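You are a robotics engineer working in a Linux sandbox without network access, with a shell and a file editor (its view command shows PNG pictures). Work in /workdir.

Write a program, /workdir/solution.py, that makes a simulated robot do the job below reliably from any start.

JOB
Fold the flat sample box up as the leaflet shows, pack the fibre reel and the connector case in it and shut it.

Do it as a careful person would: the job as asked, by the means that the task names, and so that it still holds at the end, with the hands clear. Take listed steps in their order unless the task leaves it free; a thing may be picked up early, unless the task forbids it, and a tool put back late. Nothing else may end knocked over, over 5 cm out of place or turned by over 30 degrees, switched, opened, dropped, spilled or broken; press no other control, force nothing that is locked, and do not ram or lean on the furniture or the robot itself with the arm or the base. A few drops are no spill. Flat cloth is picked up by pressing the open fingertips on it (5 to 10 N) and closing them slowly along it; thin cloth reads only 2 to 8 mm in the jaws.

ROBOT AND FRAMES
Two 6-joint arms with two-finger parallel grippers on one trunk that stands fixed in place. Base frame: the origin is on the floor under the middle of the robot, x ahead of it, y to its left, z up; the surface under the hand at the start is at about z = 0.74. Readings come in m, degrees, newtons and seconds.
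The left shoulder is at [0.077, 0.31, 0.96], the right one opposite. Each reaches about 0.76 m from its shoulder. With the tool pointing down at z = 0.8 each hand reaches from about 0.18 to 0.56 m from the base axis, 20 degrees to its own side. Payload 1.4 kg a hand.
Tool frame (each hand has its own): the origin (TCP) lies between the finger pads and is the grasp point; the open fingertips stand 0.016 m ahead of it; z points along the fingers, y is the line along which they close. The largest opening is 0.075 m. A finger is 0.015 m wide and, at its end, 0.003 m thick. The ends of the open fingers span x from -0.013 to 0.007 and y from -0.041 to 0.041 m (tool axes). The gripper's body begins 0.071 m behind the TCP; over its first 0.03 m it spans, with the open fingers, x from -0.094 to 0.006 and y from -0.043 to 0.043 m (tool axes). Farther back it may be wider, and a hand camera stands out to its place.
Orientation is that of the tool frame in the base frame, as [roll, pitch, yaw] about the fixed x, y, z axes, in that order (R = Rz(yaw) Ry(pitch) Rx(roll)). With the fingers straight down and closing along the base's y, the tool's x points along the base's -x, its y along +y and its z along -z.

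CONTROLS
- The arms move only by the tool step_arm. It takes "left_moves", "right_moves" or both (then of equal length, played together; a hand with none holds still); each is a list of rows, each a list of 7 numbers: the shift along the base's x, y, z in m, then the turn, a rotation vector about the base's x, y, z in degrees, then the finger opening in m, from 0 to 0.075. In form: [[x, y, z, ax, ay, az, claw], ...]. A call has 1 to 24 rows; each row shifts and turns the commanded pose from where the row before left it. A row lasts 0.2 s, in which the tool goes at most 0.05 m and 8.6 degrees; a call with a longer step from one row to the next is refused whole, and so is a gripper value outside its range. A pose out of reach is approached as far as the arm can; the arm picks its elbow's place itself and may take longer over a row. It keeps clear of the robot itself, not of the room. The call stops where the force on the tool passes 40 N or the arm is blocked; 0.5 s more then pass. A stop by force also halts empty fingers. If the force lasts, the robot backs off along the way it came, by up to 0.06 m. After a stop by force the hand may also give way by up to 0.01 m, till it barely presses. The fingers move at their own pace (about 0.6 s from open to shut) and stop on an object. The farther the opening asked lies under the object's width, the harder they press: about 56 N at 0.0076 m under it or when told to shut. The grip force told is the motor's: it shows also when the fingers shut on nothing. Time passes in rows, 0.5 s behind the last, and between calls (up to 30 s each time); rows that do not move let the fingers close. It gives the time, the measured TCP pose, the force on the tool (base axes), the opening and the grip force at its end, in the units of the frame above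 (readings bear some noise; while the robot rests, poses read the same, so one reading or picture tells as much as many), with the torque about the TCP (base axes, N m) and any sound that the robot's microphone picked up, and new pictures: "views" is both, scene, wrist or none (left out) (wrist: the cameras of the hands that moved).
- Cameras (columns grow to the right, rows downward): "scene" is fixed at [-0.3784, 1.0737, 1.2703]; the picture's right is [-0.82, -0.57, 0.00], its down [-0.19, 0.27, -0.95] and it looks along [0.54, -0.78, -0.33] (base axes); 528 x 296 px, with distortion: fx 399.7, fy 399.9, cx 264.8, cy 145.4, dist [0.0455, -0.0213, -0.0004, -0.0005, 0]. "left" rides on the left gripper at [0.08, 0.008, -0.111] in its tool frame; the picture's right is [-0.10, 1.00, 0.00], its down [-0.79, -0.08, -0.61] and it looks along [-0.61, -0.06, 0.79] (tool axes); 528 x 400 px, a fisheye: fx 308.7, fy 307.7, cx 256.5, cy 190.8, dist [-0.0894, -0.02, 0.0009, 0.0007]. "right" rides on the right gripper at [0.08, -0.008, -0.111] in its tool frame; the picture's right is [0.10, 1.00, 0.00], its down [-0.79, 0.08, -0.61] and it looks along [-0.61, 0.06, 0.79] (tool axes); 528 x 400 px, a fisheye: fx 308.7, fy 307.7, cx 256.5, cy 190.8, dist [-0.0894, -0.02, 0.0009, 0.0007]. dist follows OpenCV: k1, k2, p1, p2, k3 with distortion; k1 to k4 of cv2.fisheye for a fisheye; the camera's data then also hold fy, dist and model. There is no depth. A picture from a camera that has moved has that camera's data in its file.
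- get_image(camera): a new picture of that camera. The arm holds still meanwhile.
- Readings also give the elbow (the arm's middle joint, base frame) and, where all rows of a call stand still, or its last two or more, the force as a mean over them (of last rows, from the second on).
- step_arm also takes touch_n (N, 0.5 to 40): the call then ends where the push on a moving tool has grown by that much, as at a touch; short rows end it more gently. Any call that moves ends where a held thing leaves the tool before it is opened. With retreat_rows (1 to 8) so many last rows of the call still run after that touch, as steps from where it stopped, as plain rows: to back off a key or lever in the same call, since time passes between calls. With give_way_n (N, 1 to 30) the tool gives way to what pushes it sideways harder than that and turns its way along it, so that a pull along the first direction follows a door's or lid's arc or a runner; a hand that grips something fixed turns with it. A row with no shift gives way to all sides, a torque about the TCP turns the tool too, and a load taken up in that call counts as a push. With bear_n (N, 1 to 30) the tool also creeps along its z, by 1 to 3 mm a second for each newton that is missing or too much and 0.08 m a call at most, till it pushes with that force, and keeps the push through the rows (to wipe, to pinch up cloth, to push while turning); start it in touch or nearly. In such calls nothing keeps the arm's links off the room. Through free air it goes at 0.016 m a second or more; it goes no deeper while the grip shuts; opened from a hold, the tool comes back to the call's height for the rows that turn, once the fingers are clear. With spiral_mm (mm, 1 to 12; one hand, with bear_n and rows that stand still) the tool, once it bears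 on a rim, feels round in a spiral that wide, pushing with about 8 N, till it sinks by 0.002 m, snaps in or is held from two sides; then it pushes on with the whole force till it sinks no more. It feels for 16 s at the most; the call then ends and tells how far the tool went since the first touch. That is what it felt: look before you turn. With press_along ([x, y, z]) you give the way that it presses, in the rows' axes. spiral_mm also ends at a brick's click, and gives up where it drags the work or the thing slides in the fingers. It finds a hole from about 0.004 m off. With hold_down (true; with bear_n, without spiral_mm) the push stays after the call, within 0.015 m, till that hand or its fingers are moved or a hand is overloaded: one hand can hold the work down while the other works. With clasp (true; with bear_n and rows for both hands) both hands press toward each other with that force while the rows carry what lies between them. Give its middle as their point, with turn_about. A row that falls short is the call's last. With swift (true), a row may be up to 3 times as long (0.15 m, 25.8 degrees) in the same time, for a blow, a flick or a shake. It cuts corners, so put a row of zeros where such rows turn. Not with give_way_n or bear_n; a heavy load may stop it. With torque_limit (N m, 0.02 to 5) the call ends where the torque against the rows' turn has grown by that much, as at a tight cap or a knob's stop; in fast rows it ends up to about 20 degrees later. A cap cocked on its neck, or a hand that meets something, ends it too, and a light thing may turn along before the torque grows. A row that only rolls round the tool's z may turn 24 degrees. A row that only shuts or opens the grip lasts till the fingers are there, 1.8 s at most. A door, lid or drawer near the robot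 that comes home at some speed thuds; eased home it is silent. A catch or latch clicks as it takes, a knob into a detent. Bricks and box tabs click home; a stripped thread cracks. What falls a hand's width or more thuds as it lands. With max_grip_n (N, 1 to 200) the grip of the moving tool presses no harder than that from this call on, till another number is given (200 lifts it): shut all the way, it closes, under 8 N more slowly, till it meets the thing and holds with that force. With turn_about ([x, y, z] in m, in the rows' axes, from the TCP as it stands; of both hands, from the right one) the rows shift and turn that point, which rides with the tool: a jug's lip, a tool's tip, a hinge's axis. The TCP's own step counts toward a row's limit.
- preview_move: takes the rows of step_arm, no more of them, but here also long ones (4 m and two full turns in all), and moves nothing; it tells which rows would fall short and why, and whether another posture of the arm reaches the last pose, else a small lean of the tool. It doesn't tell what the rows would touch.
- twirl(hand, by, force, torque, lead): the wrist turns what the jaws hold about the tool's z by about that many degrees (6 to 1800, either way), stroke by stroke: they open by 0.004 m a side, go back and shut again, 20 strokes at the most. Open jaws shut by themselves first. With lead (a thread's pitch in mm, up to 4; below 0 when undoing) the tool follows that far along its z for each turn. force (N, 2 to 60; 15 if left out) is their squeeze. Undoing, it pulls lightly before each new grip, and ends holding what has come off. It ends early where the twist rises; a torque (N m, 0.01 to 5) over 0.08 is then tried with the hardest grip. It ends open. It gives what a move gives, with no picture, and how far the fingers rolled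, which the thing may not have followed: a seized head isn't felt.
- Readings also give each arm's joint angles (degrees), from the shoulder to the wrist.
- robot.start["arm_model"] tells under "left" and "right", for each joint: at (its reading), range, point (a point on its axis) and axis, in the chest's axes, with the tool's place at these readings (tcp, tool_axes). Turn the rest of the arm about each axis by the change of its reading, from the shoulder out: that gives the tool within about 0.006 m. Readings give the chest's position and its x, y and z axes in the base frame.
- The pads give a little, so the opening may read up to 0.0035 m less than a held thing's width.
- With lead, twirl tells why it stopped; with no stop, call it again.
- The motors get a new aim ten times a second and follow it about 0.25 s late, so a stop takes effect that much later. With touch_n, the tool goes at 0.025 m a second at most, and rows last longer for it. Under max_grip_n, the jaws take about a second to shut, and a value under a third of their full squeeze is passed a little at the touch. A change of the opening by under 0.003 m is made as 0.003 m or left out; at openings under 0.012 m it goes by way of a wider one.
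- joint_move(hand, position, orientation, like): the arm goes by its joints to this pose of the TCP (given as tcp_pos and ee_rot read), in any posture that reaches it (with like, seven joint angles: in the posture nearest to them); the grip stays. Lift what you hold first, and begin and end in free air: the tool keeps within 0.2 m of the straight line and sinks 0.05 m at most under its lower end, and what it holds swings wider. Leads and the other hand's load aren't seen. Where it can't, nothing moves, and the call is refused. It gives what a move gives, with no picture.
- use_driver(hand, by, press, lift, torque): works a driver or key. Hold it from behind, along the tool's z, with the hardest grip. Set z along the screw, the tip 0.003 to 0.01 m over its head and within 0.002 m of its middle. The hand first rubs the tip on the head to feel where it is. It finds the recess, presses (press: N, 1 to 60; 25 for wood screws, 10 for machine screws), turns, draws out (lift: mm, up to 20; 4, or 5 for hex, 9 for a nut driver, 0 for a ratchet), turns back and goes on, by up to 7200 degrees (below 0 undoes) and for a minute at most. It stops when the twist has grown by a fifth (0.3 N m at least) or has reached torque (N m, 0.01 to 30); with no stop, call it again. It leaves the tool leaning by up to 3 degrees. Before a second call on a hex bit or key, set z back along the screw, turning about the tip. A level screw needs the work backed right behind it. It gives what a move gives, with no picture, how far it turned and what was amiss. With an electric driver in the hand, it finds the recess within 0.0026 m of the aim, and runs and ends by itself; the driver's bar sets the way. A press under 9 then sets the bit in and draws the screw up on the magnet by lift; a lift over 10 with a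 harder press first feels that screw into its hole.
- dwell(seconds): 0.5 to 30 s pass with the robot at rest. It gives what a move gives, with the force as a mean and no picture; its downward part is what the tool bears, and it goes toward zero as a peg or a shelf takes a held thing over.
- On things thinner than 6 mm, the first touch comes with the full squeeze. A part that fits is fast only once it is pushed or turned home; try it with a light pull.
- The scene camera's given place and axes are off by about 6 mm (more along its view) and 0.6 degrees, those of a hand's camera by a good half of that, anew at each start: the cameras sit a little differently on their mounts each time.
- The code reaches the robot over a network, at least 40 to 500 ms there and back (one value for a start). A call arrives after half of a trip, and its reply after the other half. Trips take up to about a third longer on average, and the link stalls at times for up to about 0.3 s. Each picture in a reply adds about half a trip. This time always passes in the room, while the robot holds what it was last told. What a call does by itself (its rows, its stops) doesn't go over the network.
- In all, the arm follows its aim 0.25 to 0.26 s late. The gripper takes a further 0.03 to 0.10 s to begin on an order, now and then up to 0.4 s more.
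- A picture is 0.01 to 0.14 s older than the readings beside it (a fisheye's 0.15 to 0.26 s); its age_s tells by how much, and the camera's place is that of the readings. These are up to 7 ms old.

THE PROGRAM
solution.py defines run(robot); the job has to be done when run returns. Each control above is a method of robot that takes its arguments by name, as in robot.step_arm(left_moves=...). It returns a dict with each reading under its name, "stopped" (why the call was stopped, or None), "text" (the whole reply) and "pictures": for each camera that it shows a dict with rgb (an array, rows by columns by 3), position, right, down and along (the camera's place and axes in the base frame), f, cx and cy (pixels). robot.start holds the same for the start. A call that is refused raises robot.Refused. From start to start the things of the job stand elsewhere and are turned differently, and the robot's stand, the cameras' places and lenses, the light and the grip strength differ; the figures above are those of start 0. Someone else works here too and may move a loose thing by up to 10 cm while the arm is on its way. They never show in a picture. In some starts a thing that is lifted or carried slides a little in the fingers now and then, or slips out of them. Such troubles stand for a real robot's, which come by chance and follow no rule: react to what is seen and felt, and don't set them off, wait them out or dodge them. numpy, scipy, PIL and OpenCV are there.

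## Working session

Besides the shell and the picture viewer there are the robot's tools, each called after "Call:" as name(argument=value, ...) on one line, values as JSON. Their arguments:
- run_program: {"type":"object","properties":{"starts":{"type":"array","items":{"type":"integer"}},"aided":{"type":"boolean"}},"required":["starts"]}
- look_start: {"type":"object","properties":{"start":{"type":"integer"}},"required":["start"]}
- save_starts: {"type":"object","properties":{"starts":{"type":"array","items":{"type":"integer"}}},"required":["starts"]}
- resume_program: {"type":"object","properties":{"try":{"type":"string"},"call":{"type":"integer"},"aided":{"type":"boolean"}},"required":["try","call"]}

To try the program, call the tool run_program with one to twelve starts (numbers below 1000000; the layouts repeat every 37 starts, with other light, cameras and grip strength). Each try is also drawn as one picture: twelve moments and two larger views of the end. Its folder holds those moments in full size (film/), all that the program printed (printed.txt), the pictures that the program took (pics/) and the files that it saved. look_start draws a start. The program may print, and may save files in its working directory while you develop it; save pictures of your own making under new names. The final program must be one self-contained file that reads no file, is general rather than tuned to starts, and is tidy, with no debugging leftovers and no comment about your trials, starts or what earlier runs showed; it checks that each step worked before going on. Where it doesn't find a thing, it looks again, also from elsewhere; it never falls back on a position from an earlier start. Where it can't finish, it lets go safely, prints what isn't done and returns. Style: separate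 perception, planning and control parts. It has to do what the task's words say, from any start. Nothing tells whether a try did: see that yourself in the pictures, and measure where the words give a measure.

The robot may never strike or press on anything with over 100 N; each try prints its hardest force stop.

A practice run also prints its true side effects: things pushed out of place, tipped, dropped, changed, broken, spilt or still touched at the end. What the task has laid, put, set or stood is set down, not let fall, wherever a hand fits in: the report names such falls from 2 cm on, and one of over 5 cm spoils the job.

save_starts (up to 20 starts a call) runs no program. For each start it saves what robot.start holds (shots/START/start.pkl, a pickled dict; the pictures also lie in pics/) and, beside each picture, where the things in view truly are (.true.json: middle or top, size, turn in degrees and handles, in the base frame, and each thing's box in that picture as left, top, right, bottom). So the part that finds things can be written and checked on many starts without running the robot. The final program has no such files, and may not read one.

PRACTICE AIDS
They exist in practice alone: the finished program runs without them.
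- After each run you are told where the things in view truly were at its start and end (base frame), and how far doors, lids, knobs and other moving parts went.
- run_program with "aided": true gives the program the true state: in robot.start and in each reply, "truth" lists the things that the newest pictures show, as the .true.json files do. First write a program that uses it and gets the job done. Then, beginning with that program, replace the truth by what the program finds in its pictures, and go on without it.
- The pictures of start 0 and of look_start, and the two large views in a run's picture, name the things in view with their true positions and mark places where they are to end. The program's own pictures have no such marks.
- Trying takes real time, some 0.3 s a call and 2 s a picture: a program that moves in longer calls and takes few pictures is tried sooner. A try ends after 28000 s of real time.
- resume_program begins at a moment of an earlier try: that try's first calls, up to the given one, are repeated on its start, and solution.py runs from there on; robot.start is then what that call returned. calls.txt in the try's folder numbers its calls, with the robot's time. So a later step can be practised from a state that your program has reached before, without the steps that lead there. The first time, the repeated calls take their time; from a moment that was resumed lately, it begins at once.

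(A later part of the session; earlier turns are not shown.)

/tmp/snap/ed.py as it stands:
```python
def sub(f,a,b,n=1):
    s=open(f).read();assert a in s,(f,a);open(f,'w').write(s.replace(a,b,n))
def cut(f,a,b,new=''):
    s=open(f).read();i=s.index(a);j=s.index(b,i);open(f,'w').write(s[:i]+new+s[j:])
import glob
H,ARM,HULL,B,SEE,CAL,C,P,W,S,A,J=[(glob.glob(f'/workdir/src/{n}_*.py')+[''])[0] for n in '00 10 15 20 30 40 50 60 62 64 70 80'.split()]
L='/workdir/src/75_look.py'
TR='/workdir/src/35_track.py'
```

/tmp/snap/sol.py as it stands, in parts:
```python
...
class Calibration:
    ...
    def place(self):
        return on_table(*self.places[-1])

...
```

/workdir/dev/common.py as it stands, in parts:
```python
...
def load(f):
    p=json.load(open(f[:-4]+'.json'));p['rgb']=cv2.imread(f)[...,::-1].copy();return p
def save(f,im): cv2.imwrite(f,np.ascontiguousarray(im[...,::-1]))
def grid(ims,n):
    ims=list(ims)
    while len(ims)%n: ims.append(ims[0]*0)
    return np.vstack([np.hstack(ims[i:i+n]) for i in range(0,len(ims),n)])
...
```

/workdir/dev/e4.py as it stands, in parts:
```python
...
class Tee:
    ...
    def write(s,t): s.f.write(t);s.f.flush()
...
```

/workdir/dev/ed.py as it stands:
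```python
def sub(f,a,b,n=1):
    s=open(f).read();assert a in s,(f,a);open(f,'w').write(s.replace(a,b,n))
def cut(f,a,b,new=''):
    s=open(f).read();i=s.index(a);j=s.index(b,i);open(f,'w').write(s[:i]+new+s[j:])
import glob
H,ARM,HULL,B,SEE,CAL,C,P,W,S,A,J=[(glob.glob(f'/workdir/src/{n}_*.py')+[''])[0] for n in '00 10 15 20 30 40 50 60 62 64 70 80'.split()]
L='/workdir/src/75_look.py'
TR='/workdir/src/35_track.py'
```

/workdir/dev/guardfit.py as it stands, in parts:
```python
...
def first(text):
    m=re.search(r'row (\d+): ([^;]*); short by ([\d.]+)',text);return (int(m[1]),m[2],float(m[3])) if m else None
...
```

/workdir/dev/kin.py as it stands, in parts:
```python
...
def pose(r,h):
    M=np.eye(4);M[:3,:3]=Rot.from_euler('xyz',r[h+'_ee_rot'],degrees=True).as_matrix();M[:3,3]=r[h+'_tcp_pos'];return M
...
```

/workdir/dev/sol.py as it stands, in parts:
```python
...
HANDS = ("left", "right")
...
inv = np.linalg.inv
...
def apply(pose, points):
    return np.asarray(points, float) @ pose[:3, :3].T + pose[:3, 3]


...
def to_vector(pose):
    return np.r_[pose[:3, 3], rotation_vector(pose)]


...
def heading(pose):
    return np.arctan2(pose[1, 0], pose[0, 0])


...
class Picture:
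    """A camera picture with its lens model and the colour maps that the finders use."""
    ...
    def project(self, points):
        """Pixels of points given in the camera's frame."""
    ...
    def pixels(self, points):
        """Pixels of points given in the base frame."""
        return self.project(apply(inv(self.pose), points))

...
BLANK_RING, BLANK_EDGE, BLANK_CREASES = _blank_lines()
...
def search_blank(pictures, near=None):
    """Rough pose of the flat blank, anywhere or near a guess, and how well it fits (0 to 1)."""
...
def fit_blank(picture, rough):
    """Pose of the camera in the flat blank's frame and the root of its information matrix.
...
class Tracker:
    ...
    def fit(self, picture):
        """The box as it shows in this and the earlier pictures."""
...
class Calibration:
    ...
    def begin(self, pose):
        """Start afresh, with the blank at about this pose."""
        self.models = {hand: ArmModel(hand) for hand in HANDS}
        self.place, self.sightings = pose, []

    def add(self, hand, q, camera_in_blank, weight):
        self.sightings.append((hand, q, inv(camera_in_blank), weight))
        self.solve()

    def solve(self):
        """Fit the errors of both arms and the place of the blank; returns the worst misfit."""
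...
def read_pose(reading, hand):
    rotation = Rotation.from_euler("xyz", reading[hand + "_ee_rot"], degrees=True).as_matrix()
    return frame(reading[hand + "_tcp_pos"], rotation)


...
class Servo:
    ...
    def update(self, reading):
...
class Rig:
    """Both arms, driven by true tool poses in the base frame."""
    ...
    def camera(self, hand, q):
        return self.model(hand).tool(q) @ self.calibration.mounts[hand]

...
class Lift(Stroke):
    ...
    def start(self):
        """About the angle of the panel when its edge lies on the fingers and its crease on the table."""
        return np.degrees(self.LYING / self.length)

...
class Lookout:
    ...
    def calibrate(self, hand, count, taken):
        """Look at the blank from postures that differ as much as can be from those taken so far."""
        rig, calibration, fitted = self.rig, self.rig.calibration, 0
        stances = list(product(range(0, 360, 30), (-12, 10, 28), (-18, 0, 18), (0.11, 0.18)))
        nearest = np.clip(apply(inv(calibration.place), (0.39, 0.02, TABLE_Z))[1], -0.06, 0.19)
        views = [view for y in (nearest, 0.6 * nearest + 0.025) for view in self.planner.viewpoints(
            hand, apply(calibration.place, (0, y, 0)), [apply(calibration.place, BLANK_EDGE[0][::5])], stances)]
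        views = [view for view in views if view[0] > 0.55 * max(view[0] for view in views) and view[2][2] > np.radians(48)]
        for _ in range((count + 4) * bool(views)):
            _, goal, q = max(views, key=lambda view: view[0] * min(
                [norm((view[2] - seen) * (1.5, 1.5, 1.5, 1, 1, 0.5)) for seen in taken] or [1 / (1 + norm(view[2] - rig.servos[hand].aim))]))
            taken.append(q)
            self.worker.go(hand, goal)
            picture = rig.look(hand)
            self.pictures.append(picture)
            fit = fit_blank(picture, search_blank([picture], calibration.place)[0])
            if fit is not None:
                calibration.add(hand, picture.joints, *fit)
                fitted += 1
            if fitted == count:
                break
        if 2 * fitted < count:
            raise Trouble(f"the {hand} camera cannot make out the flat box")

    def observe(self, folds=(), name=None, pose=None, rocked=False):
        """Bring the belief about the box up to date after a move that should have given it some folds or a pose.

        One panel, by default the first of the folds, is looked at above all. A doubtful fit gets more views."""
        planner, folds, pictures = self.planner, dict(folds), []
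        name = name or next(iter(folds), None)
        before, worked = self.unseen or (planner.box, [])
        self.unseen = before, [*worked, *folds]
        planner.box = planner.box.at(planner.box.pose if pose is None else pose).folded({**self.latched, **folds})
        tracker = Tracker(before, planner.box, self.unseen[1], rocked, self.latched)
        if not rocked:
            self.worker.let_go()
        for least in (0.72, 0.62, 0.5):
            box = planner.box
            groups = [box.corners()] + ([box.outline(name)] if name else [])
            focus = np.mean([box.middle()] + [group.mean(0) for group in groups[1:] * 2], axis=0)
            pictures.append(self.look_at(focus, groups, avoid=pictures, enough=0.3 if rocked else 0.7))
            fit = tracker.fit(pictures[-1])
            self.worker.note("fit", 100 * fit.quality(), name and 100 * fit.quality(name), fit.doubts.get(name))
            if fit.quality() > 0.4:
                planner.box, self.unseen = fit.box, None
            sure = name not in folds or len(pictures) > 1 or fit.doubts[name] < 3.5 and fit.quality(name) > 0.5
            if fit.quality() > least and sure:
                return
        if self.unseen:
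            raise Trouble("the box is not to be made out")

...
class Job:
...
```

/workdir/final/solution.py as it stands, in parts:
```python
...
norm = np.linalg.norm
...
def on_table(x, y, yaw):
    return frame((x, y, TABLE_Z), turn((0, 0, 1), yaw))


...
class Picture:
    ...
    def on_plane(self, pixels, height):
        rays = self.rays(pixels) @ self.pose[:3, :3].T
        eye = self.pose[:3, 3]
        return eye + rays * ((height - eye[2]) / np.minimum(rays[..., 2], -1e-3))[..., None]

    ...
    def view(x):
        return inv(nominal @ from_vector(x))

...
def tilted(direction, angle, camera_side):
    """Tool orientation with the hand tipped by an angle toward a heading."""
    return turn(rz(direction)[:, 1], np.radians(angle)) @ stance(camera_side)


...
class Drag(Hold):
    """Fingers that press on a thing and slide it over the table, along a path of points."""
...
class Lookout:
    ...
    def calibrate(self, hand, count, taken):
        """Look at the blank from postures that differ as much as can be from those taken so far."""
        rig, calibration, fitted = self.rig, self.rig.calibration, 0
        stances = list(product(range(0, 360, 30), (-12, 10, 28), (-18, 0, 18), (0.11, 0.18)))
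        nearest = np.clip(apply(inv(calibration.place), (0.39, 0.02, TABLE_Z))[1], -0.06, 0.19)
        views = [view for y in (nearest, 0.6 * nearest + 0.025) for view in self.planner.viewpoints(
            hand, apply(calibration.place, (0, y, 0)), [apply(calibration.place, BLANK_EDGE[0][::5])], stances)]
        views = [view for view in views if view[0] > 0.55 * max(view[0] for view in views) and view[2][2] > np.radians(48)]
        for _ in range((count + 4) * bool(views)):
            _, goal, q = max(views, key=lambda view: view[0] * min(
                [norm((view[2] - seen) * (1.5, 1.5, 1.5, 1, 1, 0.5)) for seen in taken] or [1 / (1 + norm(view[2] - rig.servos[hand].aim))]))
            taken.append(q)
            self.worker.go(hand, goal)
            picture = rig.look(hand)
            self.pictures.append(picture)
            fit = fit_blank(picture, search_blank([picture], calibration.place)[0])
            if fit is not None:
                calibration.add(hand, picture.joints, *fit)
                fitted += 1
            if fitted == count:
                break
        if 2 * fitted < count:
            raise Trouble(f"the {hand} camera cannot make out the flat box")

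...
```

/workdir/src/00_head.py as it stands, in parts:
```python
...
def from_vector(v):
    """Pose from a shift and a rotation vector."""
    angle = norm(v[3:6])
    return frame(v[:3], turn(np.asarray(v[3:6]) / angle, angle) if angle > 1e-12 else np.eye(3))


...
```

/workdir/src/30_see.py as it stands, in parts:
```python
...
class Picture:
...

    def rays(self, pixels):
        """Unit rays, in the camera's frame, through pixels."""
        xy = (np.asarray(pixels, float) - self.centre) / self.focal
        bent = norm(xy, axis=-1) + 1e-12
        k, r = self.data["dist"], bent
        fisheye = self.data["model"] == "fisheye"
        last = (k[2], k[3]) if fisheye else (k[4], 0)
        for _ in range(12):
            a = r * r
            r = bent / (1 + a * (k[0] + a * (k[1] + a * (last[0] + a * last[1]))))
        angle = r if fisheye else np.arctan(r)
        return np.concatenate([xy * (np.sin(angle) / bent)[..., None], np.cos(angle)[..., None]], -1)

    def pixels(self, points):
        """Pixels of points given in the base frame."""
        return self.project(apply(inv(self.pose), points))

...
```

View /tmp/s27.png

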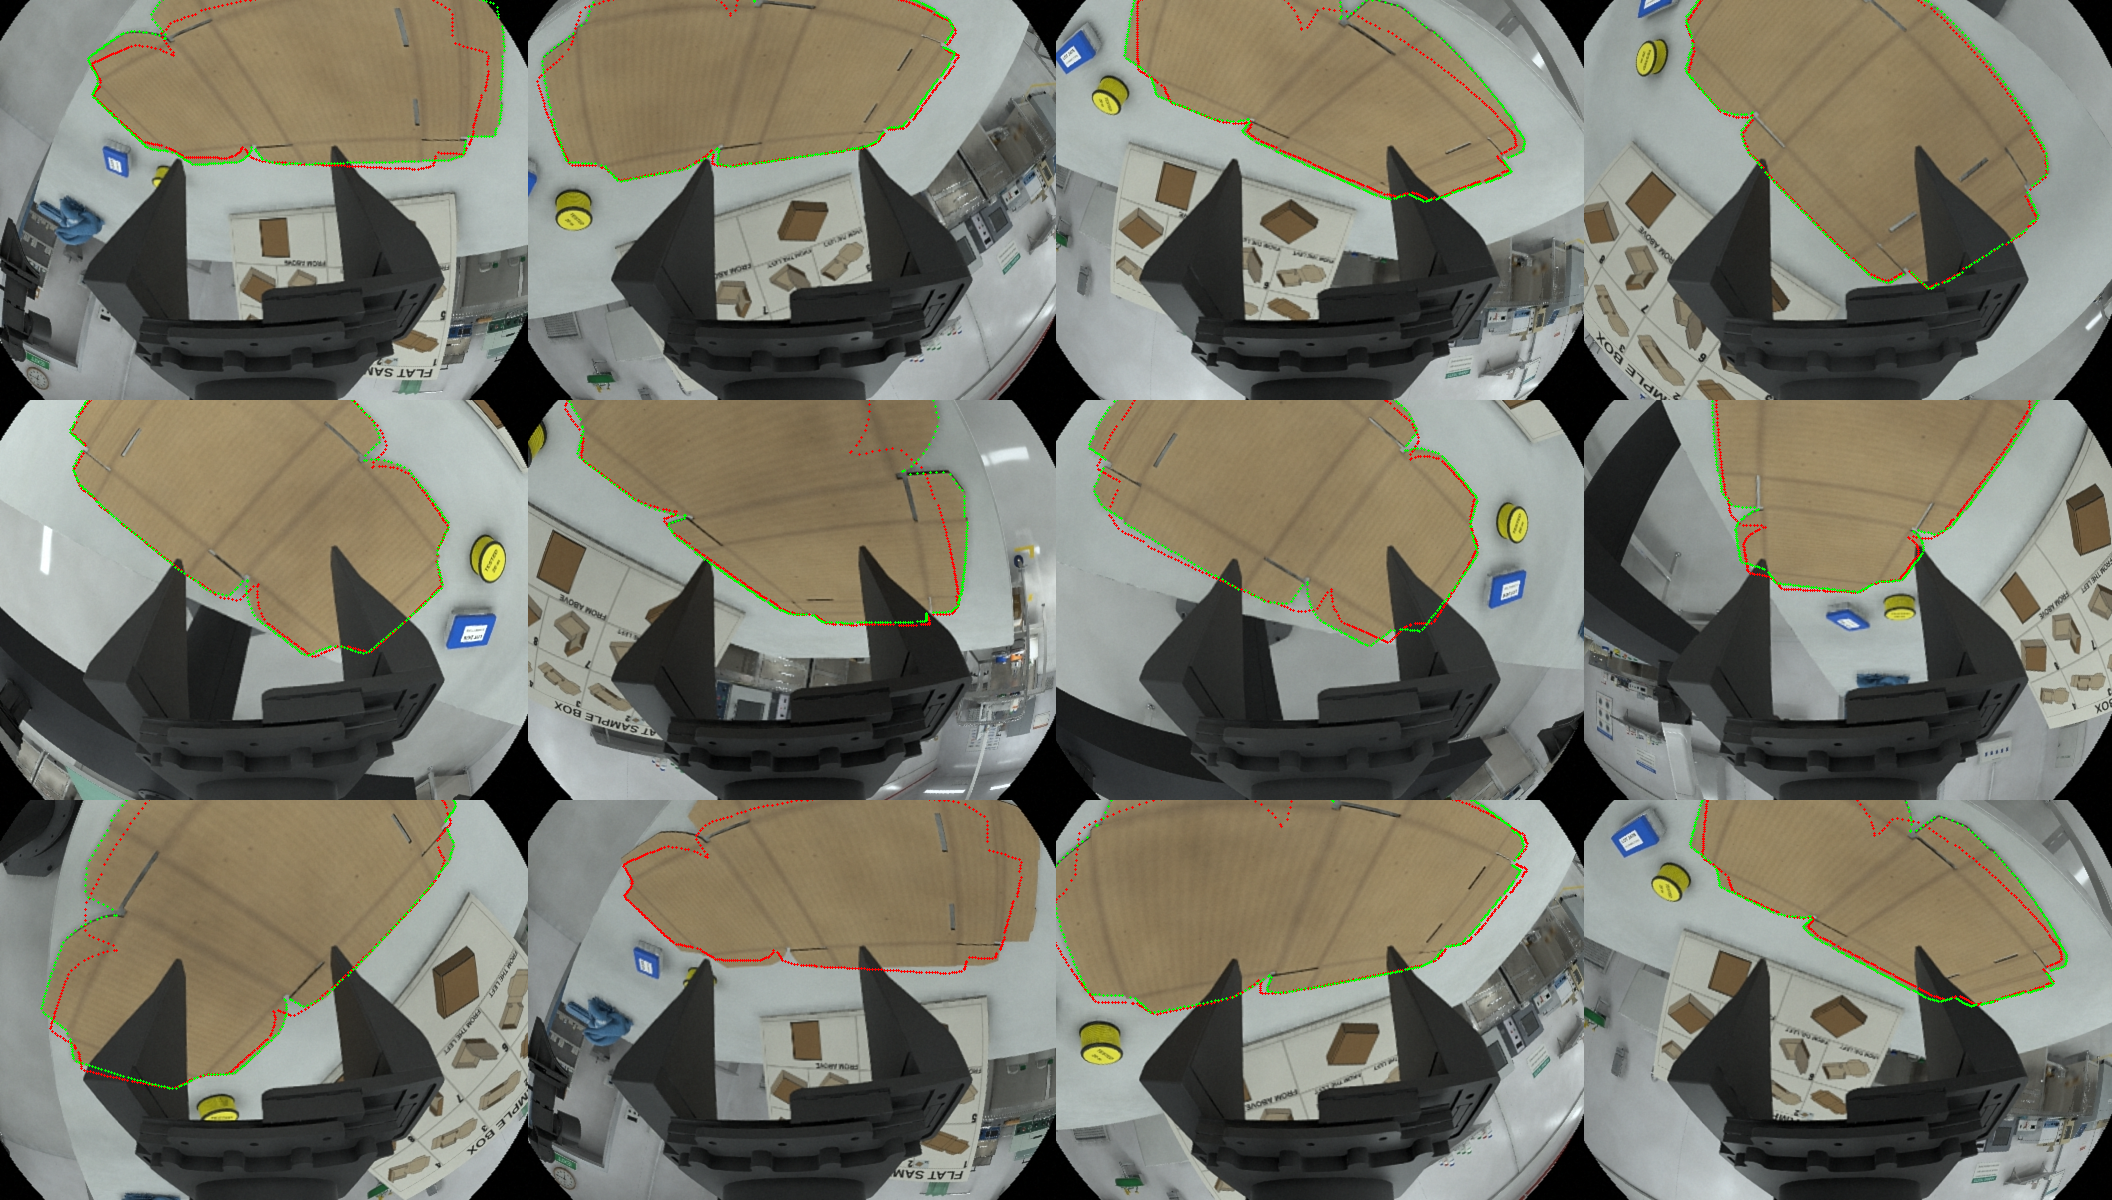

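```bash
cd /workdir; cat dev/wrapper.py; sed -n 1,60p dev/e3.py; cat dev/lg.py | head -30; sed -n 150,259p src/50_ctl.py
```

```text
import sys; sys.path.insert(0,'/workdir/dev')
from e4 import *
def run(robot):
    MODE['scene']=True
    go(robot,15)
"""full job in dev: truth replaces (or checks) the tracker; observations are saved for offline work"""
import sys; sys.path.insert(0,'/workdir/dev')
from h import *
import h as H, sol
from dj import TN,tfolds,tpose,titem,fmt,note,state,WATCH
OBS=[];MODE={'truth':True}
def raw(p): return dict(rgb=p.rgb,pose=p.pose,hand=p.hand,focal=p.focal,centre=p.centre,data=p.data,hidden=np.packbits(p.hidden))
def rocked(w): return bool(w.hold and w.hold.sprung.any())
def true_track(s,name,pics):
    w=s.worker
    extra=s.rig.look(other(pics[0].hand)) if MODE.get('both') else None
    snap('scene') if MODE.get('scene') else 0
    if not hasattr(s,'off'): raise SystemExit('no off')
    b=s.planner.box;t=Box(s.off@tpose(),{**b.folds,**{k:v for k,v in tfolds().items() if 'flat sample box '+TN[k] in H.SPY.fresh}})
    OBS.append(dict(n=H.SPY.n,name=name,pics=[raw(p) for p in pics+[extra] if p],prior=(b.pose,b.folds),true=(t.pose,t.folds),fresh=list(H.SPY.fresh),rocked=rocked(w),tilt=H.SPY.truth['flat sample box']['tilt'],items={k:v.pose for k,v in s.planner.items.items()}))
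    s.planner.box=t;state('obs')
def install():
    Lookout.track=true_track
    old=Lookout.survey
    def survey(s):
        T0=tpose();old(s);s.off=s.rig.calibration.place()@inv(T0);r=s.planner.room
        print('off',(1000*(s.rig.calibration.place()-T0)[:2,3]).round(1),round(np.degrees(heading(s.off)),1),'edge',r.edge[0,3].round(3),'leaf',r.leaflet[:2,3].round(3),round(np.degrees(heading(r.leaflet))))
    Lookout.survey=survey
install()
def watch_for(f):
    n=getattr(f,'args',[None])[0] if getattr(f,'args',None) else None
    WATCH[:]=[n] if n else {'roll_front':['front','rim','inner'],'raise_back':['back','lid'],'shut':['back','lid','flap'],'fold_side':SIDES}.get(getattr(f,'__name__',''),['lid'])
class Tee:
    def __init__(s): s.f=open('full.txt','w');s.o=sys.stdout
    def write(s,t): s.f.write(t);s.f.flush()
    def flush(s): pass
def go(robot,upto=99,verbose=False):
    out=sys.stdout
    if not verbose: sys.stdout=Tee()
    spy,job,label=begin(robot);t0=time.time();c0=time.process_time();brief=[];spy.maxbad=25
    try:
        if job is None: job=Job(spy);spy.rig=job.rig;label='-1'
        for i,(n,f) in enumerate(job.steps()):
            if i<=int(label): continue
            if i>upto: break
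            print(f'\n== {i} {n}');watch_for(f);f();print();pics,job.lookout.pictures=job.lookout.pictures,job.lookout.pictures*(i==0);ck(job,str(i));brief.append(f'{i}:{spy.n}')
    except BaseException: traceback.print_exc(limit=-3,file=sys.stdout);brief.append(traceback.format_exc(limit=-1)[-220:])
    finally:
        sys.stdout=out;pickle.dump(OBS,open('obs.pkl','wb'))
        print(*brief,f'bad {spy.nbad} real {time.time()-t0:.0f} cpu {time.process_time()-c0:.0f}')
        if 'flat sample box' in spy.truth: state('end')
        for e in spy.log: e[3].pop('pictures',0)
        finish()
import sys,glob,pickle
L=pickle.load(open(glob.glob(f'/workdir/runs/{int(sys.argv[1]):03d}_*')[0]+'/log.pkl','rb'));h=sys.argv[2]
for n,name,kw,r,s in L:
    if int(sys.argv[3])<=n<=int(sys.argv[4]): print(n,name,r.get('time_s'),*[r.get(h+k) for k in('_tcp_pos','_ee_rot','_force','_moment','_width','_grip_force')])
        for part in np.array_split(range(len(sources)), -(-len(sources) // 24)):
            try:
                self.reading = self.robot.step_arm(
                    **{hand + "_moves": [moves[i] for i in part] for hand, moves in rows.items()}, **options)
            except self.robot.Refused as refusal:
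                for hand, command in commands.items():
                    self.servos[hand].command = reduce(after_row, rows[hand][:part[0]], command)
                    self.servos[hand].update(self.reading)
                    self.servos[hand].restart()
                raise Trouble(f"a move was refused ({refusal})")
            self.clicks += str(self.reading.get("heard")).count("click")
            halt = Halt(self.reading)
            if halt.hands:
                break
        last = part[min(halt.row, len(part)) - 1]
        for hand, servo in self.servos.items():
            if halt.hands and hand in tracks:
                servo.aim, servo.width, servo.wrench = tracks[hand][sources[last]]
                servo.command = reduce(after_row, [*rows[hand][:last], halt.done(hand, rows[hand][last])], commands[hand])
            if halt.stop:
                servo.command, servo.slack = read_pose(self.reading, hand), True
            servo.update(self.reading)
            if hand in halt.hands:
                servo.restart()
        if "held thing left" in halt.stop and not carrying:
            return self.play({hand: track[sources[last]:] + track[-1:] for hand, track in tracks.items()}, True, **options)
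        return not halt.hands

    def rows_for(self, tracks):
        """The rows of step_arm for each hand, and the entry of the tracks that each row belongs to."""
        rows, sources = {hand: [] for hand in tracks}, []
        for i, entries in enumerate(zip(*tracks.values())):
            steps = {hand: self.servos[hand].row(*entry) for hand, entry in zip(tracks, entries)}
            parts = int(max(max(norm(step[:3]) / 0.048, norm(step[3:6]) / 8.3) for step in steps.values())) + 1
            sources += [i] * parts
            for hand, step in steps.items():
                rows[hand] += [[float(value) for value in (*step[:6] / parts, step[6])]] * parts
        return rows, sources

    def line(self, hand, goals, step=0.008, degrees=3):
        """Track through goals on straight lines from the present aim; it eases out and rests."""
        servo = self.servos[hand]
        poses, widths, wrenches, marks = [self.aim(hand)], [servo.width], [servo.wrench], [0.0]
        for goal in goals:
            goal = goal if isinstance(goal, Goal) else Goal(goal)
            marks.append(marks[-1] + max(norm(goal.pose[:3, 3] - poses[-1][:3, 3]) / step,
                                         np.degrees(norm(rotation_vector(goal.pose @ inv(poses[-1])))) / degrees,
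                                         norm(goal.wrench[:3] - wrenches[-1][:3]) / 4, 0.3))
            poses.append(goal.pose)
            widths.append(widths[-1] if goal.width is None else goal.width)
            wrenches.append(goal.wrench)
        speeds = np.r_[0.5, np.ones(max(0, int(marks[-1] - 0.5))), 0.6, 0.25]
        track = []
        for at in np.interp(np.cumsum(speeds) * marks[-1] / speeds.sum(), marks, range(len(marks))):
            i = min(int(at), len(marks) - 2)
            t = at - i
            track.append((self.joints(hand, blend(poses[i], poses[i + 1], t)),
                          widths[i] + t * (widths[i + 1] - widths[i]),
                          wrenches[i] + t * (wrenches[i + 1] - wrenches[i])))
        return track + track[-1:]

    def swing(self, hand, way, width):
        """Track through joint angles, for long ways through free air."""
        way = np.array([self.servos[hand].aim, *way])
        marks = np.cumsum([0, *(np.degrees(abs(np.diff(way, axis=0)) / (4, 3.5, 5, 6, 6, 7.5)).max(1) + 0.01)])
        speeds = np.r_[0.35, 0.7, np.ones(max(0, int(marks[-1] - 1.5))), 0.7, 0.4, 0.15, 0]
        at = marks[-1] * np.cumsum(speeds) / speeds.sum()
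        joints = np.array([np.interp(at, marks, angles) for angles in way.T]).T
        return [(q, width, np.zeros(6)) for q in joints]

    def move(self, hand, *goals, step=0.008, degrees=3, **options):
        return self.play({hand: self.line(hand, goals, step, degrees)}, **options)

    def grip(self, hand, width, rows=4, **options):
        servo = self.servos[hand]
        return self.play({hand: [(servo.aim, width, servo.wrench)] * rows}, **options)

    def grasp(self, hand, force):
        """Shut the fingers with a force; returns the opening at which they stop."""
        self.grip(hand, 0.0, rows=7, max_grip_n=force)
        return self.width(hand)

    def settle(self, hand, tolerance=0.002, tries=2):
        """In free air, nudge the joints that lie farthest off until the fingertips are where they were sent."""
        servo = self.servos[hand]
        servo.learn()
        for _ in range(tries):
            error = servo.aim - servo.q
            motion = jacobian(hand, servo.q)
            misses = (motion[:3] + np.cross(motion[3:].T, TIP * self.tool(hand)[:3, 2]).T) * error
            if norm(misses.sum(1)) < tolerance:
                break
            choices = np.array(list(product((0, 1), repeat=6)))
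            scatter = (norm(motion[:3], axis=0) * np.radians(0.15)) ** 2
            left = norm((1 - choices) @ misses.T, axis=1) ** 2 + choices @ scatter
            chosen = choices[left.argmin()] > 0
            if not chosen.any():
                break
            same = chosen & (servo.drag * np.sign(error) > 0.99)
            servo.band[same, 0] += 0.4 * error[same]
            servo.drag = np.where(chosen, np.sign(error), 0.6 * servo.drag)
            self.grip(hand, servo.width, rows=2)
            servo.learn()

    def hull(self, hand):
        return self.model(hand).hull(self.servos[hand].q, self.width(hand))

    def camera(self, hand, q):
        return self.model(hand).tool(q) @ self.calibration.mounts[hand]
```

```bash
cd /workdir; sed -n 108,135p src/50_ctl.py; cat > /tmp/sb3.py <<'E'
import sys; sys.path.insert(0,'/workdir/dev')
import common as c, numpy as np, sol, glob, cv2, pickle
from sol import *
run='runs/096_start27'
L=pickle.load(open(run+'/log.pkl','rb'))
for e in L[:10]: print(e[0],e[1],e[2] if e[1]=='get_image' else '', e[3].get('left_joint angles'), list(e[3])[:6])
E
python3 /tmp/sb3.py
```

```text
    """Both arms, driven by true tool poses in the base frame."""

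    def __init__(self, robot):
        self.robot, self.reading = robot, robot.start
        self.servos = {hand: Servo(hand, robot.start) for hand in HANDS}
        self.calibration = Calibration()
        self.clicks = 0
        self.first_pictures = {name: Picture(data) for name, data in robot.start["pictures"].items()}
        for hand in HANDS:
            picture = self.first_pictures[hand]
            picture.hand, picture.joints = hand, self.servos[hand].q
            self.calibration.mounts[hand] = find_camera_mount([picture], inv(read_pose(robot.start, hand)) @ picture.told)

    def model(self, hand):
        return self.calibration.models[hand]

    def tool(self, hand):
        """Where the tool is."""
        return self.model(hand).tool(self.servos[hand].q)

    def aim(self, hand):
        """Where the tool was last sent."""
        return self.model(hand).tool(self.servos[hand].aim)

    def width(self, hand):
        return self.reading[hand + "_width"]

    def joints(self, hand, pose):
1 get_image {'camera': 'scene'} None ['stopped', 'text', 'taken', 'truth']
2 get_image {'camera': 'left'} None ['stopped', 'text', 'taken', 'truth']
3 get_image {'camera': 'right'} None ['stopped', 'text', 'taken', 'truth']
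4 step_arm  [-27.0, 6.1, 0.0, 94.8, 79.4, 90.6, -26.1] ['stopped', 'text', 'time_s', 'left_tcp_pos', 'left_ee_rot', 'left_force']
5 step_arm  [17.4, 21.8, 0.0, 102.8, 31.7, 66.5, -12.1] ['stopped', 'text', 'time_s', 'left_tcp_pos', 'left_ee_rot', 'left_force']
6 get_image {'camera': 'left'} None ['stopped', 'text', 'taken', 'truth']
7 step_arm  [51.9, 49.8, 0.0, 56.2, 71.9, 122.4, 55.3] ['stopped', 'text', 'time_s', 'left_tcp_pos', 'left_ee_rot', 'left_force']
8 get_image {'camera': 'left'} None ['stopped', 'text', 'taken', 'truth']
9 step_arm  [45.7, 17.6, 0.0, 109.0, 27.4, 110.7, 66.9] ['stopped', 'text', 'time_s', 'left_tcp_pos', 'left_ee_rot', 'left_force']
10 get_image {'camera': 'left'} None ['stopped', 'text', 'taken', 'truth']
```

```bash
cd /workdir; sed -n 1,107p src/50_ctl.py; grep -n "class ArmModel" -A50 src/10_arm.py; cat > /tmp/sb3.py <<'E'
import sys; sys.path.insert(0,'/workdir/dev')
import common as c, numpy as np, sol, glob, cv2, pickle
from sol import *
run='runs/096_start27'
L=pickle.load(open(run+'/log.pkl','rb'))
class R: start=pickle.load(open('shots/27/start.pkl','rb'))
rig=Rig(R)
print({h:np.round(to_vector(inv(inv(read_pose(R.start,h))@rig.first_pictures[h].told)@rig.calibration.mounts[h])*([1000]*3+[57.3]*3),1) for h in HANDS})
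ims=[];first=[]
for n,name,kw,r,s in L[:32]:
    if name=='step_arm':
        for h in HANDS: rig.servos[h].update(r)
    if name=='get_image':
        h=kw['camera'];f=glob.glob(f'{run}/pics/*_{h}.png')
        f=sorted(x for x in f if int(x.split('/')[-1][:3])>=n)[0]
        p=Picture(c.load(f))
        if h!='scene':
            p.hand,p.joints=h,rig.servos[h].q;p.pose=rig.camera(h,p.joints)
        if n<=3:
            first.append(p)
            if n==3: pose,sc=search_blank(first);rig.calibration.begin(pose);print(pose[:2,3],np.degrees(heading(pose)),sc)
            continue
        if h!='left': continue
        r_,sc=search_blank([p],rig.calibration.place);fit=fit_blank(p,r_)
        print(n,f,'%.2f'%sc,fit is not None)
        im=p.rgb.copy()
        for x,y in p.pixels(apply(r_,BLANK_EDGE[0])): cv2.circle(im,(int(x),int(y)),1,(255,0,0),-1)
        if fit is not None:
            for x,y in p.project(apply(inv(fit[0]),BLANK_EDGE[0])): cv2.circle(im,(int(x),int(y)),1,(0,255,0),-1)
            rig.calibration.add(h,p.joints,*fit);print(np.round(np.degrees(rig.calibration.models[h].errors),1))
        ims.append(im)
c.save('/tmp/s27.png',c.grid(ims,3))
E
python3 /tmp/sb3.py
```

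```text
# ---------------------------------------------------------------------------
# Control
# ---------------------------------------------------------------------------

def read_pose(reading, hand):
    rotation = Rotation.from_euler("xyz", reading[hand + "_ee_rot"], degrees=True).as_matrix()
    return frame(reading[hand + "_tcp_pos"], rotation)


def after_row(pose, row):
    """The commanded pose after a row of step_arm."""
    return frame(pose[:3, 3] + row[:3], Rotation.from_rotvec(row[3:6], degrees=True).as_matrix() @ pose[:3, :3])


class Halt:
    """Whether a call ended early, in which row, and because of which hands."""

    def __init__(self, reading):
        self.stop = str(reading["stopped"] or "")
        self.shortfalls = {hand: [float(each) for each in details] for hand, *details in re.findall(
            r"(left|right) hand out of reach.*?row (\d+).*?short by ([\d.]+) m and ([\d.]+) deg", reading["text"])}
        self.hands = [hand for hand in HANDS if hand in self.shortfalls or hand + " hand" in self.stop] or HANDS * bool(self.stop)
        rows = [int(row) for row in re.findall(r"row (\d+)", self.stop)] + [int(each[0]) for each in self.shortfalls.values()]
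        self.row = min(rows, default=0)

    def done(self, hand, row):
        """As much of its last row as a hand has done."""
        if hand not in self.shortfalls:
            return row
        size, missed = np.array([1000 * norm(row[:3]), norm(row[3:6])]), np.multiply(self.shortfalls[hand][1:], (1000, 1))
        return np.multiply(row, max(0, 1 - missed @ size / (size @ size + 1e-9)))


class Goal:
    """A tool pose with the finger opening and the force that the tool is to exert there.

    The force is given in base axes; it acts at the point `at` of the tool frame.
    `box` is how the box will be by then, where the move itself shifts it.
    """

    def __init__(self, pose, width=None, force=(0, 0, 0), at=(0, 0, TIP), box=None):
        self.pose, self.width, self.box = pose, width, box
        self.force, self.at = np.asarray(force, float), at
        self.wrench = np.concatenate([self.force, cross(pose[:3, :3] @ at, self.force)])

    def plus(self, force):
        return Goal(self.pose, self.width, self.force + force, self.at, self.box)


class Servo:
    """One soft arm. Its command leads the aim by what friction and the wanted force take.
    It is slack when a stop of the other arm has taken that lead away."""

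    def __init__(self, hand, reading):
        self.hand = hand
        self.command = read_pose(reading, hand)
        self.width = min(reading[hand + "_width"], OPEN)
        self.wrench = np.zeros(6)
        self.band = np.radians([[0, -0.1, -0.25, 0, 0, 0], [0] * 6]).T
        self.doubt = np.tile(np.diag(np.radians([0.25, 0.12]) ** 2), (6, 1, 1))
        self.drag = np.zeros(6)
        self.play, self.slack = np.zeros(6), False
        self.aim = self.learnt_at = inverse(hand, self.command)
        self.update(reading)

    def update(self, reading):
        q = np.radians(np.delete(reading[self.hand + "_joint angles"], 2))
        finer = inverse(self.hand, read_pose(reading, self.hand))
        if finer is not None and abs(finer - q).max() < 0.004:
            q = (q + finer) / 2
        commanded = inverse(self.hand, self.command)
        if commanded is not None:
            self.strain = commanded - q
            self.play = GEAR_PLAY * np.tanh(2 * np.degrees(self.strain))
        self.q = q - self.play

    def restart(self):
        """After a halt, go on from where the arm is."""
        self.aim, self.drag, self.wrench, self.slack = self.q, np.zeros(6), np.zeros(6), False

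    def row(self, q, width, wrench):
        """The row that aims the joints at q."""
        half = friction_band(q) + GEAR_PLAY + self.band[:, 1]
        self.drag = np.clip(self.drag + 10 * (q - self.aim) / half, -1, 1)
        self.aim, self.width, self.wrench, self.slack = q, width, wrench, False
        lead = self.band[:, 0] + self.drag * half
        motors = q + lead + strain_for(self.hand, q, wrench)[0]
        target = forward(self.hand, np.clip(motors, *(JOINT_RANGES + (0.01, -0.01)).T))
        shift = target[:3, 3] - self.command[:3, 3]
        swing = np.degrees(rotation_vector(target @ inv(self.command)))
        self.command = target
        return np.r_[shift, swing, np.clip(width, 0, OPEN)]

    def learn(self):
        """After a move through free air: what the dragged joints miss is missing in their lead.
        A Kalman filter keeps the middle and the extra width of each joint's friction band."""
        change = min(norm((self.aim - self.learnt_at)[1:4]), 0.5) / np.sin(self.aim[2] - 0.2) ** 2
        self.doubt[:, 0, 0] += (np.array([0.003, 0.008, 0.01, 0.006, 0.003, 0.003]) * change) ** 2 + 0.0005 ** 2
        self.learnt_at = self.aim
        for j in np.flatnonzero(abs(self.drag) > 0.99):
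            sides = np.array([1, np.sign(self.drag[j])])
            gain = self.doubt[j] @ sides / (sides @ self.doubt[j] @ sides + np.radians(0.22) ** 2)
            self.band[j] += gain * np.clip(self.aim[j] - self.q[j], -0.025, 0.025)
            self.doubt[j] -= np.outer(gain, sides @ self.doubt[j])


class Rig:
94:class ArmModel:
95-    """Where the tool truly is for given motor angles: a shifted base and joint zeros."""
96-
97-    SPREAD = np.r_[0.012, 0.008, 0.006, 0.005, 0.008, 0.002, np.radians([0.4, 0.5, 0.5, 2.5, 2, 2.5])]
98-
99-    def __init__(self, hand, errors=np.zeros(12)):
100-        self.hand, self.errors = hand, errors
101-        foot = sided(hand, frame(JOINT_POINTS[0]))
102-        self.base = foot @ from_vector(errors[:6]) @ inv(foot)
103-
104-    def tool(self, q):
105-        return self.base @ forward(self.hand, q + self.errors[6:])
106-
107-    def joints(self, pose):
108-        q = inverse(self.hand, inv(self.base) @ pose)
109-        return None if q is None else q - self.errors[6:]
110-
111-    def hull(self, q, width):
112-        return carried(self.base, hull(self.hand, q + self.errors[6:], width))
113-
114-
{'left': array([ 0.3,  1.8, -4.1,  0.3, -0.1, -0. ]), 'right': array([ 4.1, -0.1,  9.5,  0.3,  0.6, -0.1])}
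[0.474 0.01 ] -9.000000000000014 0.6411314
6 runs/096_start27/pics/007_left.png 0.67 False
8 runs/096_start27/pics/009_left.png 0.67 False
10 runs/096_start27/pics/012_left.png 0.55 False
12 runs/096_start27/pics/012_left.png 0.45 False
15 runs/096_start27/pics/018_left.png 0.57 False
18 runs/096_start27/pics/018_left.png 0.44 False
21 runs/096_start27/pics/023_left.png 0.44 False
23 runs/096_start27/pics/023_left.png 0.29 False
25 runs/096_start27/pics/027_left.png 0.20 False
30 runs/096_start27/pics/032_left.png 0.32 False
```

```bash
cd /workdir; python3 - <<'E'
import sys; sys.path.insert(0,'dev')
from ed import *
sub(L,'''            fit = fit_blank(picture, search_blank([picture], calibration.place)[0])
            if fit is not None:
                calibration.add(hand, picture.joints, *fit)
                fitted += 1
            if fitted == count:''','''            fitted += self.sight(picture)
            if fitted == count:''')
sub(L,'''    def observe(self, folds=()''','''    def sight(self, picture):
        """Add a picture of the blank to the calibration, if it fits. From afar its two ends look alike."""
        calibration = self.rig.calibration
        turned_round = calibration.place @ from_vector(np.array([0, 0.127, 0, 0, 0, np.pi]))
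        for guess in [calibration.place] + [turned_round] * (not calibration.sightings):
            fit = fit_blank(picture, search_blank([picture], guess)[0])
            if fit is not None:
                calibration.place = guess
                calibration.add(picture.hand, picture.joints, *fit)
                return True
        return False

    def observe(self, folds=()''')
E
cat build.py final.py; cat /tmp/p1.txt; sed -n 1,60p src/00_head.py
```

```text
import glob
src=''.join(open(f).read() for f in sorted(glob.glob('/workdir/src/*.py')))
open('/workdir/dev/sol.py','w').write(src.rstrip()+'\n')
"""dev/sol.py without the debugging hook -> final/solution.py"""
import re,os,ast,subprocess
subprocess.run(['python3','/workdir/build.py'])
s=open('/workdir/dev/sol.py').read()
s=s.replace('    def note(self, *what):\n        pass\n\n','')
s=re.sub(r'(?m)^ *self\.(worker\.)?note\(.*\)\n','',s)
assert 'note(' not in s
ast.parse(s)
os.makedirs('/workdir/final',exist_ok=True);open('/workdir/final/solution.py','w').write(s);print(len(s.splitlines()),'lines')
0: 0.42,0.16,4 e0.18 L0.54,-0.01 | 2:m 3:3 4:m2 6:m 7:m 8:m 9:m 10:m-3 11:m 13:m | 444c 870s cpu150 high60
"""Fold the flat sample box, pack the fibre reel and the connector case, and shut the lid.

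Parts: geometry, models of the arm and of the box, perception, calibration, control,
planning, and the job itself. Lengths are in metres, poses are 4x4 matrices.
"""
import math
import re
from contextlib import contextmanager, suppress
from copy import copy
from functools import partial, reduce
from itertools import product

import cv2
import numpy as np
from scipy.ndimage import map_coordinates, maximum_filter1d
from scipy.optimize import least_squares
from scipy.spatial import ConvexHull
from scipy.spatial.distance import cdist
from scipy.spatial.transform import Rotation

HANDS = ("left", "right")
TABLE_Z = 0.74
UP = np.array([0.0, 0.0, 1.0])
IDENTITY = np.eye(4)
inv = np.linalg.inv
norm = np.linalg.norm


class Trouble(Exception):
    """A step of the job could not be done."""


# ---------------------------------------------------------------------------
# Geometry
# ---------------------------------------------------------------------------

def turn(axis, angle):
    """Rotation matrix about a unit axis, angle in radians."""
    x, y, z = map(float, axis)
    c, s = math.cos(angle), math.sin(angle)
    t = 1 - c
    return np.array([[t * x * x + c, t * x * y - s * z, t * x * z + s * y],
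                     [t * x * y + s * z, t * y * y + c, t * y * z - s * x],
                     [t * x * z - s * y, t * y * z + s * x, t * z * z + c]])


def cross(a, b):
    return np.array([a[1] * b[2] - a[2] * b[1], a[2] * b[0] - a[0] * b[2], a[0] * b[1] - a[1] * b[0]])


def rx(degrees):
    return turn((1, 0, 0), math.radians(degrees))


def ry(degrees):
    return turn((0, 1, 0), math.radians(degrees))


def rz(degrees):
    return turn((0, 0, 1), math.radians(degrees))
```

```bash
cd /workdir; python3 final.py; cat > /tmp/sb4.py <<'E'
import sys; sys.path.insert(0,'/workdir/dev')
import common as c, numpy as np, sol, glob, cv2, pickle
from sol import *
run='runs/096_start27'
L=pickle.load(open(run+'/log.pkl','rb'))
class R: start=pickle.load(open('shots/27/start.pkl','rb'))
job=Job(R);rig=job.rig
first=[];files=sorted(glob.glob(f'{run}/pics/*.png'))[3:]
for n,name,kw,r,s in L[:32]:
    if name=='step_arm':
        for h in HANDS: rig.servos[h].update(r)
    if name=='get_image':
        h=kw['camera'];f=files.pop(0);assert h in f
        p=Picture(c.load(f))
        if h!='scene':
            p.hand,p.joints=h,rig.servos[h].q;p.pose=rig.camera(h,p.joints)
        if n<=3:
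            first.append(p)
            if n==3: pose,sc=search_blank(first);rig.calibration.begin(pose);print(pose[:2,3],np.degrees(heading(pose)),sc)
            continue
        if h!='left': continue
        print(n,f,job.lookout.sight(p),rig.calibration.place[:2,3].round(3),np.degrees(heading(rig.calibration.place)).round(1),rig.calibration.sightings and round(rig.calibration.solve(),1))
E
python3 /tmp/sb4.py; python3 -m pyflakes final/solution.py 2>&1 | head; awk 'length>140' final/solution.py | wc -l; awk '{print length}' final/solution.py | sort -n | tail -3
```

```text
3319 lines
[0.474 0.01 ] -9.000000000000014 0.6411314
6 runs/096_start27/pics/007_left.png True [0.491 0.126] 170.6 0.1
8 runs/096_start27/pics/009_left.png True [0.478 0.116] 163.9 0.6
10 runs/096_start27/pics/012_left.png True [0.477 0.117] 164.0 5.9
12 runs/096_start27/pics/014_left.png True [0.478 0.118] 164.0 4.4
15 runs/096_start27/pics/018_left.png True [0.478 0.117] 164.0 5.2
18 runs/096_start27/pics/023_left.png True [0.478 0.116] 163.9 6.3
21 runs/096_start27/pics/027_left.png True [0.478 0.117] 163.9 7.0
23 runs/096_start27/pics/029_left.png True [0.478 0.117] 164.1 7.2
25 runs/096_start27/pics/032_left.png True [0.478 0.117] 164.0 6.4
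30 runs/096_start27/pics/038_left.png True [0.477 0.117] 164.1 6.7
python3.13: No module named pyflakes
4
144
144
147
```

```bash
cd /workdir; cat > dev/lint.py <<'E'
import ast,re,sys
s=open('/workdir/final/solution.py').read();t=ast.parse(s)
words=re.findall(r'[A-Za-z_]\w*',s)
from collections import Counter
n=Counter(words)
for node in ast.walk(t):
    if isinstance(node,(ast.FunctionDef,ast.ClassDef)) and n[node.name]<2 and not node.name.startswith('__'): print('unused def',node.name,node.lineno)
    if isinstance(node,(ast.Import,ast.ImportFrom)):
        for a in node.names:
            if n[(a.asname or a.name)]<2: print('unused import',a.name)
    if isinstance(node,ast.FunctionDef):
        st={};ld=set()
        for x in ast.walk(node):
            if isinstance(x,ast.Name):
                (ld.add(x.id) if isinstance(x.ctx,ast.Load) else st.setdefault(x.id,x.lineno))
            if isinstance(x,ast.arg): st.setdefault(x.arg,x.lineno)
        for k,l in st.items():
            if k not in ld and k not in('_','self'): print('unused var',node.name,k,l)
for node in t.body:
    if isinstance(node,ast.Assign):
        for x in ast.walk(node):
            if isinstance(x,ast.Name) and isinstance(x.ctx,ast.Store) and n[x.id]<2: print('unused const',x.id)
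sa={};la=set()
for x in ast.walk(t):
    if isinstance(x,ast.Attribute): (la.add(x.attr) if isinstance(x.ctx,ast.Load) else sa.setdefault(x.attr,x.lineno))
print('unused attrs',[(k,l) for k,l in sa.items() if k not in la])
for i,l in enumerate(s.splitlines(),1):
    if len(l)>140: print('long',i,l.strip())
print([l.strip() for l in s.splitlines() if 'print(' in l or 'open(' in l])
E
python3 dev/lint.py; cat /tmp/p1.txt
```

```text
unused def on_plane 527
unused var rotation angle 1717
unused var pushing up 1924
unused var pinch present 2171
unused var pinch levers 2174
unused var raise_back name 2218
unused var shut name 2223
unused var shut present 2223
unused var square present 2315
unused var pack present 2394
unused attrs []
long 2410 options += [Drag("right", max(ends, key=lambda end: end @ shift) + np.outer((0, 1), shift), tilted(toward, angle, toward + camera),
long 2961 [norm((view[2] - seen) * (1.5, 1.5, 1.5, 1, 1, 0.5)) for seen in taken] or [1 / (1 + norm(view[2] - rig.servos[hand].aim))]))
long 3258 spots = [spot for spot in spots if all(norm(each.pose[:3, 3] - spot) > 0.09 for each in planner.items.values() if each is not item)]
long 3263 return [(on_table(*spots[i][:2], np.pi / 2 * quarters), costs[i] - min(costs)) for i in np.argsort(costs)[:5] for quarters in turns]
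['print(f"Trouble in {title}: {trouble}.")', 'print("Not done: " + ", ".join(title for title, _ in steps) + "." if steps else "The box is folded, packed and shut.")']
0: 0.42,0.16,4 e0.18 L0.54,-0.01 | 2:m 3:3 4:m2 6:m 7:m 8:m 9:m 10:m-3 11:m 13:m | 444c 870s cpu150 high60
```

```bash
cd /workdir; grep -n "on_plane" src/*.py dev/*.py | grep -v "^dev/sol.py" | head; sed -n 1712,1720p final/solution.py; sed -n 1920,1928p final/solution.py; sed -n 2168,2185p final/solution.py; sed -n 2402,2414p final/solution.py
```

```text
src/30_see.py:77:    def on_plane(self, pixels, height):
        self.camera, self.tilt, self.lean = camera, tilt, lean

    def resembles(self, option):
        return type(option) is type(self) and (option.hand, option.camera, option.lean) == (self.hand, self.camera, self.lean)

    def rotation(self, angle):
        return ry(-self.tilt) @ stance(self.camera, self.lean)

    def ahead(self, direction, angle=0):
        wall = min(angle, 90)
        out, onward = self.axes(angle)
        rim = WALL * self.axes(wall)[0] + self.RIM * self.axes((wall + angle) / 2)[0]
        rotation = self.rotation(angle)
        across, up = ry(-np.interp(angle, (200, 255), (self.tilt, 0)))[::2, ::2].T
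        if angle < 99 - self.tilt:
            tip = rim + (self.RADIUS + self.DEPTH) * out - self.DEPTH * self.axes(99 - self.tilt)[0]
        else:
            tip = rim + self.RADIUS * out
    def lift(self, box, name, present=None):
        return self.level_stroke(Lift, box, name, ["lid", "flap"], 0.05, present)

    def pinch(self, box, name, present=None):
        """A pinch. A panel of the floor is first raised off the table by a press on the lid.
        The front wall is taken by the inner wall, and the floor is held while it is turned up."""
        length, _, alongs, levers, asides = FOLDS[kind(name)]
        panel, root, touched = ("inner", 0.0498, ["rim", "inner"]) if name == "front" else (name, 0, [])
        rocks = PANELS[name][0] == "floor"
        lying = box.sagged().rocked() if rocks else box

        def strokes(hand):
            return [option for along in alongs for option in Pinch.options(
                hand, box.crease(panel, along), length - root,
                start=box.angle(panel), root=root, rocking=lying.pose @ inv(box.pose))]

        if not rocks:
            return max((Plan(*self.planner.ranked(hand, strokes(hand), box, [name, "lid"])[0][:2]) for hand in HANDS),
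        planner, options = self.planner, []
        toward = np.degrees(np.arctan2(-0.3 - item.pose[1, 3], 0.06 - item.pose[0, 3]))
        ends = [apply(item.pose, (x * item.size[0], 0, item.size[2])) for x in ((-0.25, 0.25) if item.name == "case" else (0,))]
        for swerve, length in product((0, 30, -30, 60, -60), (0.12, 0.08)):
            shift = length * rz(toward + swerve)[:, 0]
            loads = np.concatenate([item.balls(frame(share * shift) @ item.pose) for share in np.linspace(0.2, 1, 5)])
            gaps = [each.gap(loads) for each in planner.items.values() if each is not item]
            if min(gaps + [planner.box.gap(loads), planner.room.inside(item.pose[:3, 3] + shift) - 0.05]) > 0.01:
                options += [Drag("right", max(ends, key=lambda end: end @ shift) + np.outer((0, 1), shift), tilted(toward, angle, toward + camera),
                                 0.0001 * (angle + abs(swerve)) - 0.1 * length)
                            for angle, camera in product((10, 25, 35, 43), (0, 90, -90, 180))]
        return next((drag for worth, drag, _ in planner.ranked("right", options, None, [item.name]) if worth > -0.03), None)
```

```bash
cd /workdir; python3 - <<'E'
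import sys; sys.path.insert(0,'dev')
from ed import *
sub(SEE,'''    def on_plane(self, pixels, height):
        rays = self.rays(pixels) @ self.pose[:3, :3].T
        eye = self.pose[:3, 3]
        return eye + rays * ((height - eye[2]) / np.minimum(rays[..., 2], -1e-3))[..., None]

''','')
sub(S,'''                options += [Drag("right", max(ends, key=lambda end: end @ shift) + np.outer((0, 1), shift), tilted(toward, angle, toward + camera),
                                 0.0001 * (angle + abs(swerve)) - 0.1 * length)
''','''                path = max(ends, key=lambda end: end @ shift) + np.outer((0, 1), shift)
                options += [Drag("right", path, tilted(toward, angle, toward + camera), 0.0001 * (angle + abs(swerve)) - 0.1 * length)
''')
sub(L,'''            _, goal, q = max(views, key=lambda view: view[0] * min(
                [norm((view[2] - seen) * (1.5, 1.5, 1.5, 1, 1, 0.5)) for seen in taken] or [1 / (1 + norm(view[2] - rig.servos[hand].aim))]))
''','''            _, goal, q = max(views, key=lambda view: view[0] * novelty(view[2]))
''')
sub(L,'''        for _ in range((count + 4) * bool(views)):
''','''
        def novelty(q):
            distances = [norm((q - seen) * (1.5, 1.5, 1.5, 1, 1, 0.5)) for seen in taken]
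            return min(distances, default=1 / (1 + norm(q - rig.servos[hand].aim)))

        for _ in range((count + 4) * bool(views)):
''')
sub(J,'''            spots = [spot for spot in spots if all(norm(each.pose[:3, 3] - spot) > 0.09 for each in planner.items.values() if each is not item)]
''','''            others = [each.pose[:3, 3] for each in planner.items.values() if each is not item]
            spots = [spot for spot in spots if all(norm(place - spot) > 0.09 for place in others)]
''')
sub(J,'''            return [(on_table(*spots[i][:2], np.pi / 2 * quarters), costs[i] - min(costs)) for i in np.argsort(costs)[:5] for quarters in turns]
''','''            return [(on_table(*spots[i][:2], np.pi / 2 * quarters), costs[i] - min(costs))
                    for i in np.argsort(costs)[:5] for quarters in turns]
''')
E
python3 final.py; python3 dev/lint.py | grep -v "unused var"; grep -n "\.rays(" final/solution.py; pkill -f paper.py; cat /tmp/p1.txt
```

```text
3320 lines
unused attrs []
['print(f"Trouble in {title}: {trouble}.")', 'print("Not done: " + ", ".join(title for title, _ in steps) + "." if steps else "The box is folded, packed and shut.")']
0: 0.42,0.16,4 e0.18 L0.54,-0.01 | 2:m 3:3 4:m2 6:m 7:m 8:m 9:m 10:m-3 11:m 13:m | 444c 870s cpu150 high60
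```

```bash
cd /workdir; grep -ln "\.rays(" dev/*.py; python3 - <<'E'
import sys,re; sys.path.insert(0,'dev')
s=open('src/30_see.py').read()
a=s.index('    def rays(self');b=s.index('    def pixels(self')
open('src/30_see.py','w').write(s[:a]+s[b:])
# lint by AST names rather than words
t=open('dev/lint.py').read()
t=t.replace("words=re.findall(r'[A-Za-z_]\\w*',s)","words=[x.id if isinstance(x,ast.Name) else x.attr if isinstance(x,ast.Attribute) else (x.asname or x.name) if isinstance(x,ast.alias) else x.name for x in ast.walk(t) if isinstance(x,(ast.Name,ast.Attribute,ast.FunctionDef,ast.ClassDef,ast.alias))]")
open('dev/lint.py','w').write(t)
E
python3 final.py; python3 dev/lint.py | grep -v "unused var"; cp final/solution.py solution.py; mkdir -p old/bk/src_097; cp src/*.py old/bk/src_097/; python3 -c "import solution"
```

```text
3307 lines
unused attrs []
['print(f"Trouble in {title}: {trouble}.")', 'print("Not done: " + ", ".join(title for title, _ in steps) + "." if steps else "The box is folded, packed and shut.")']
```

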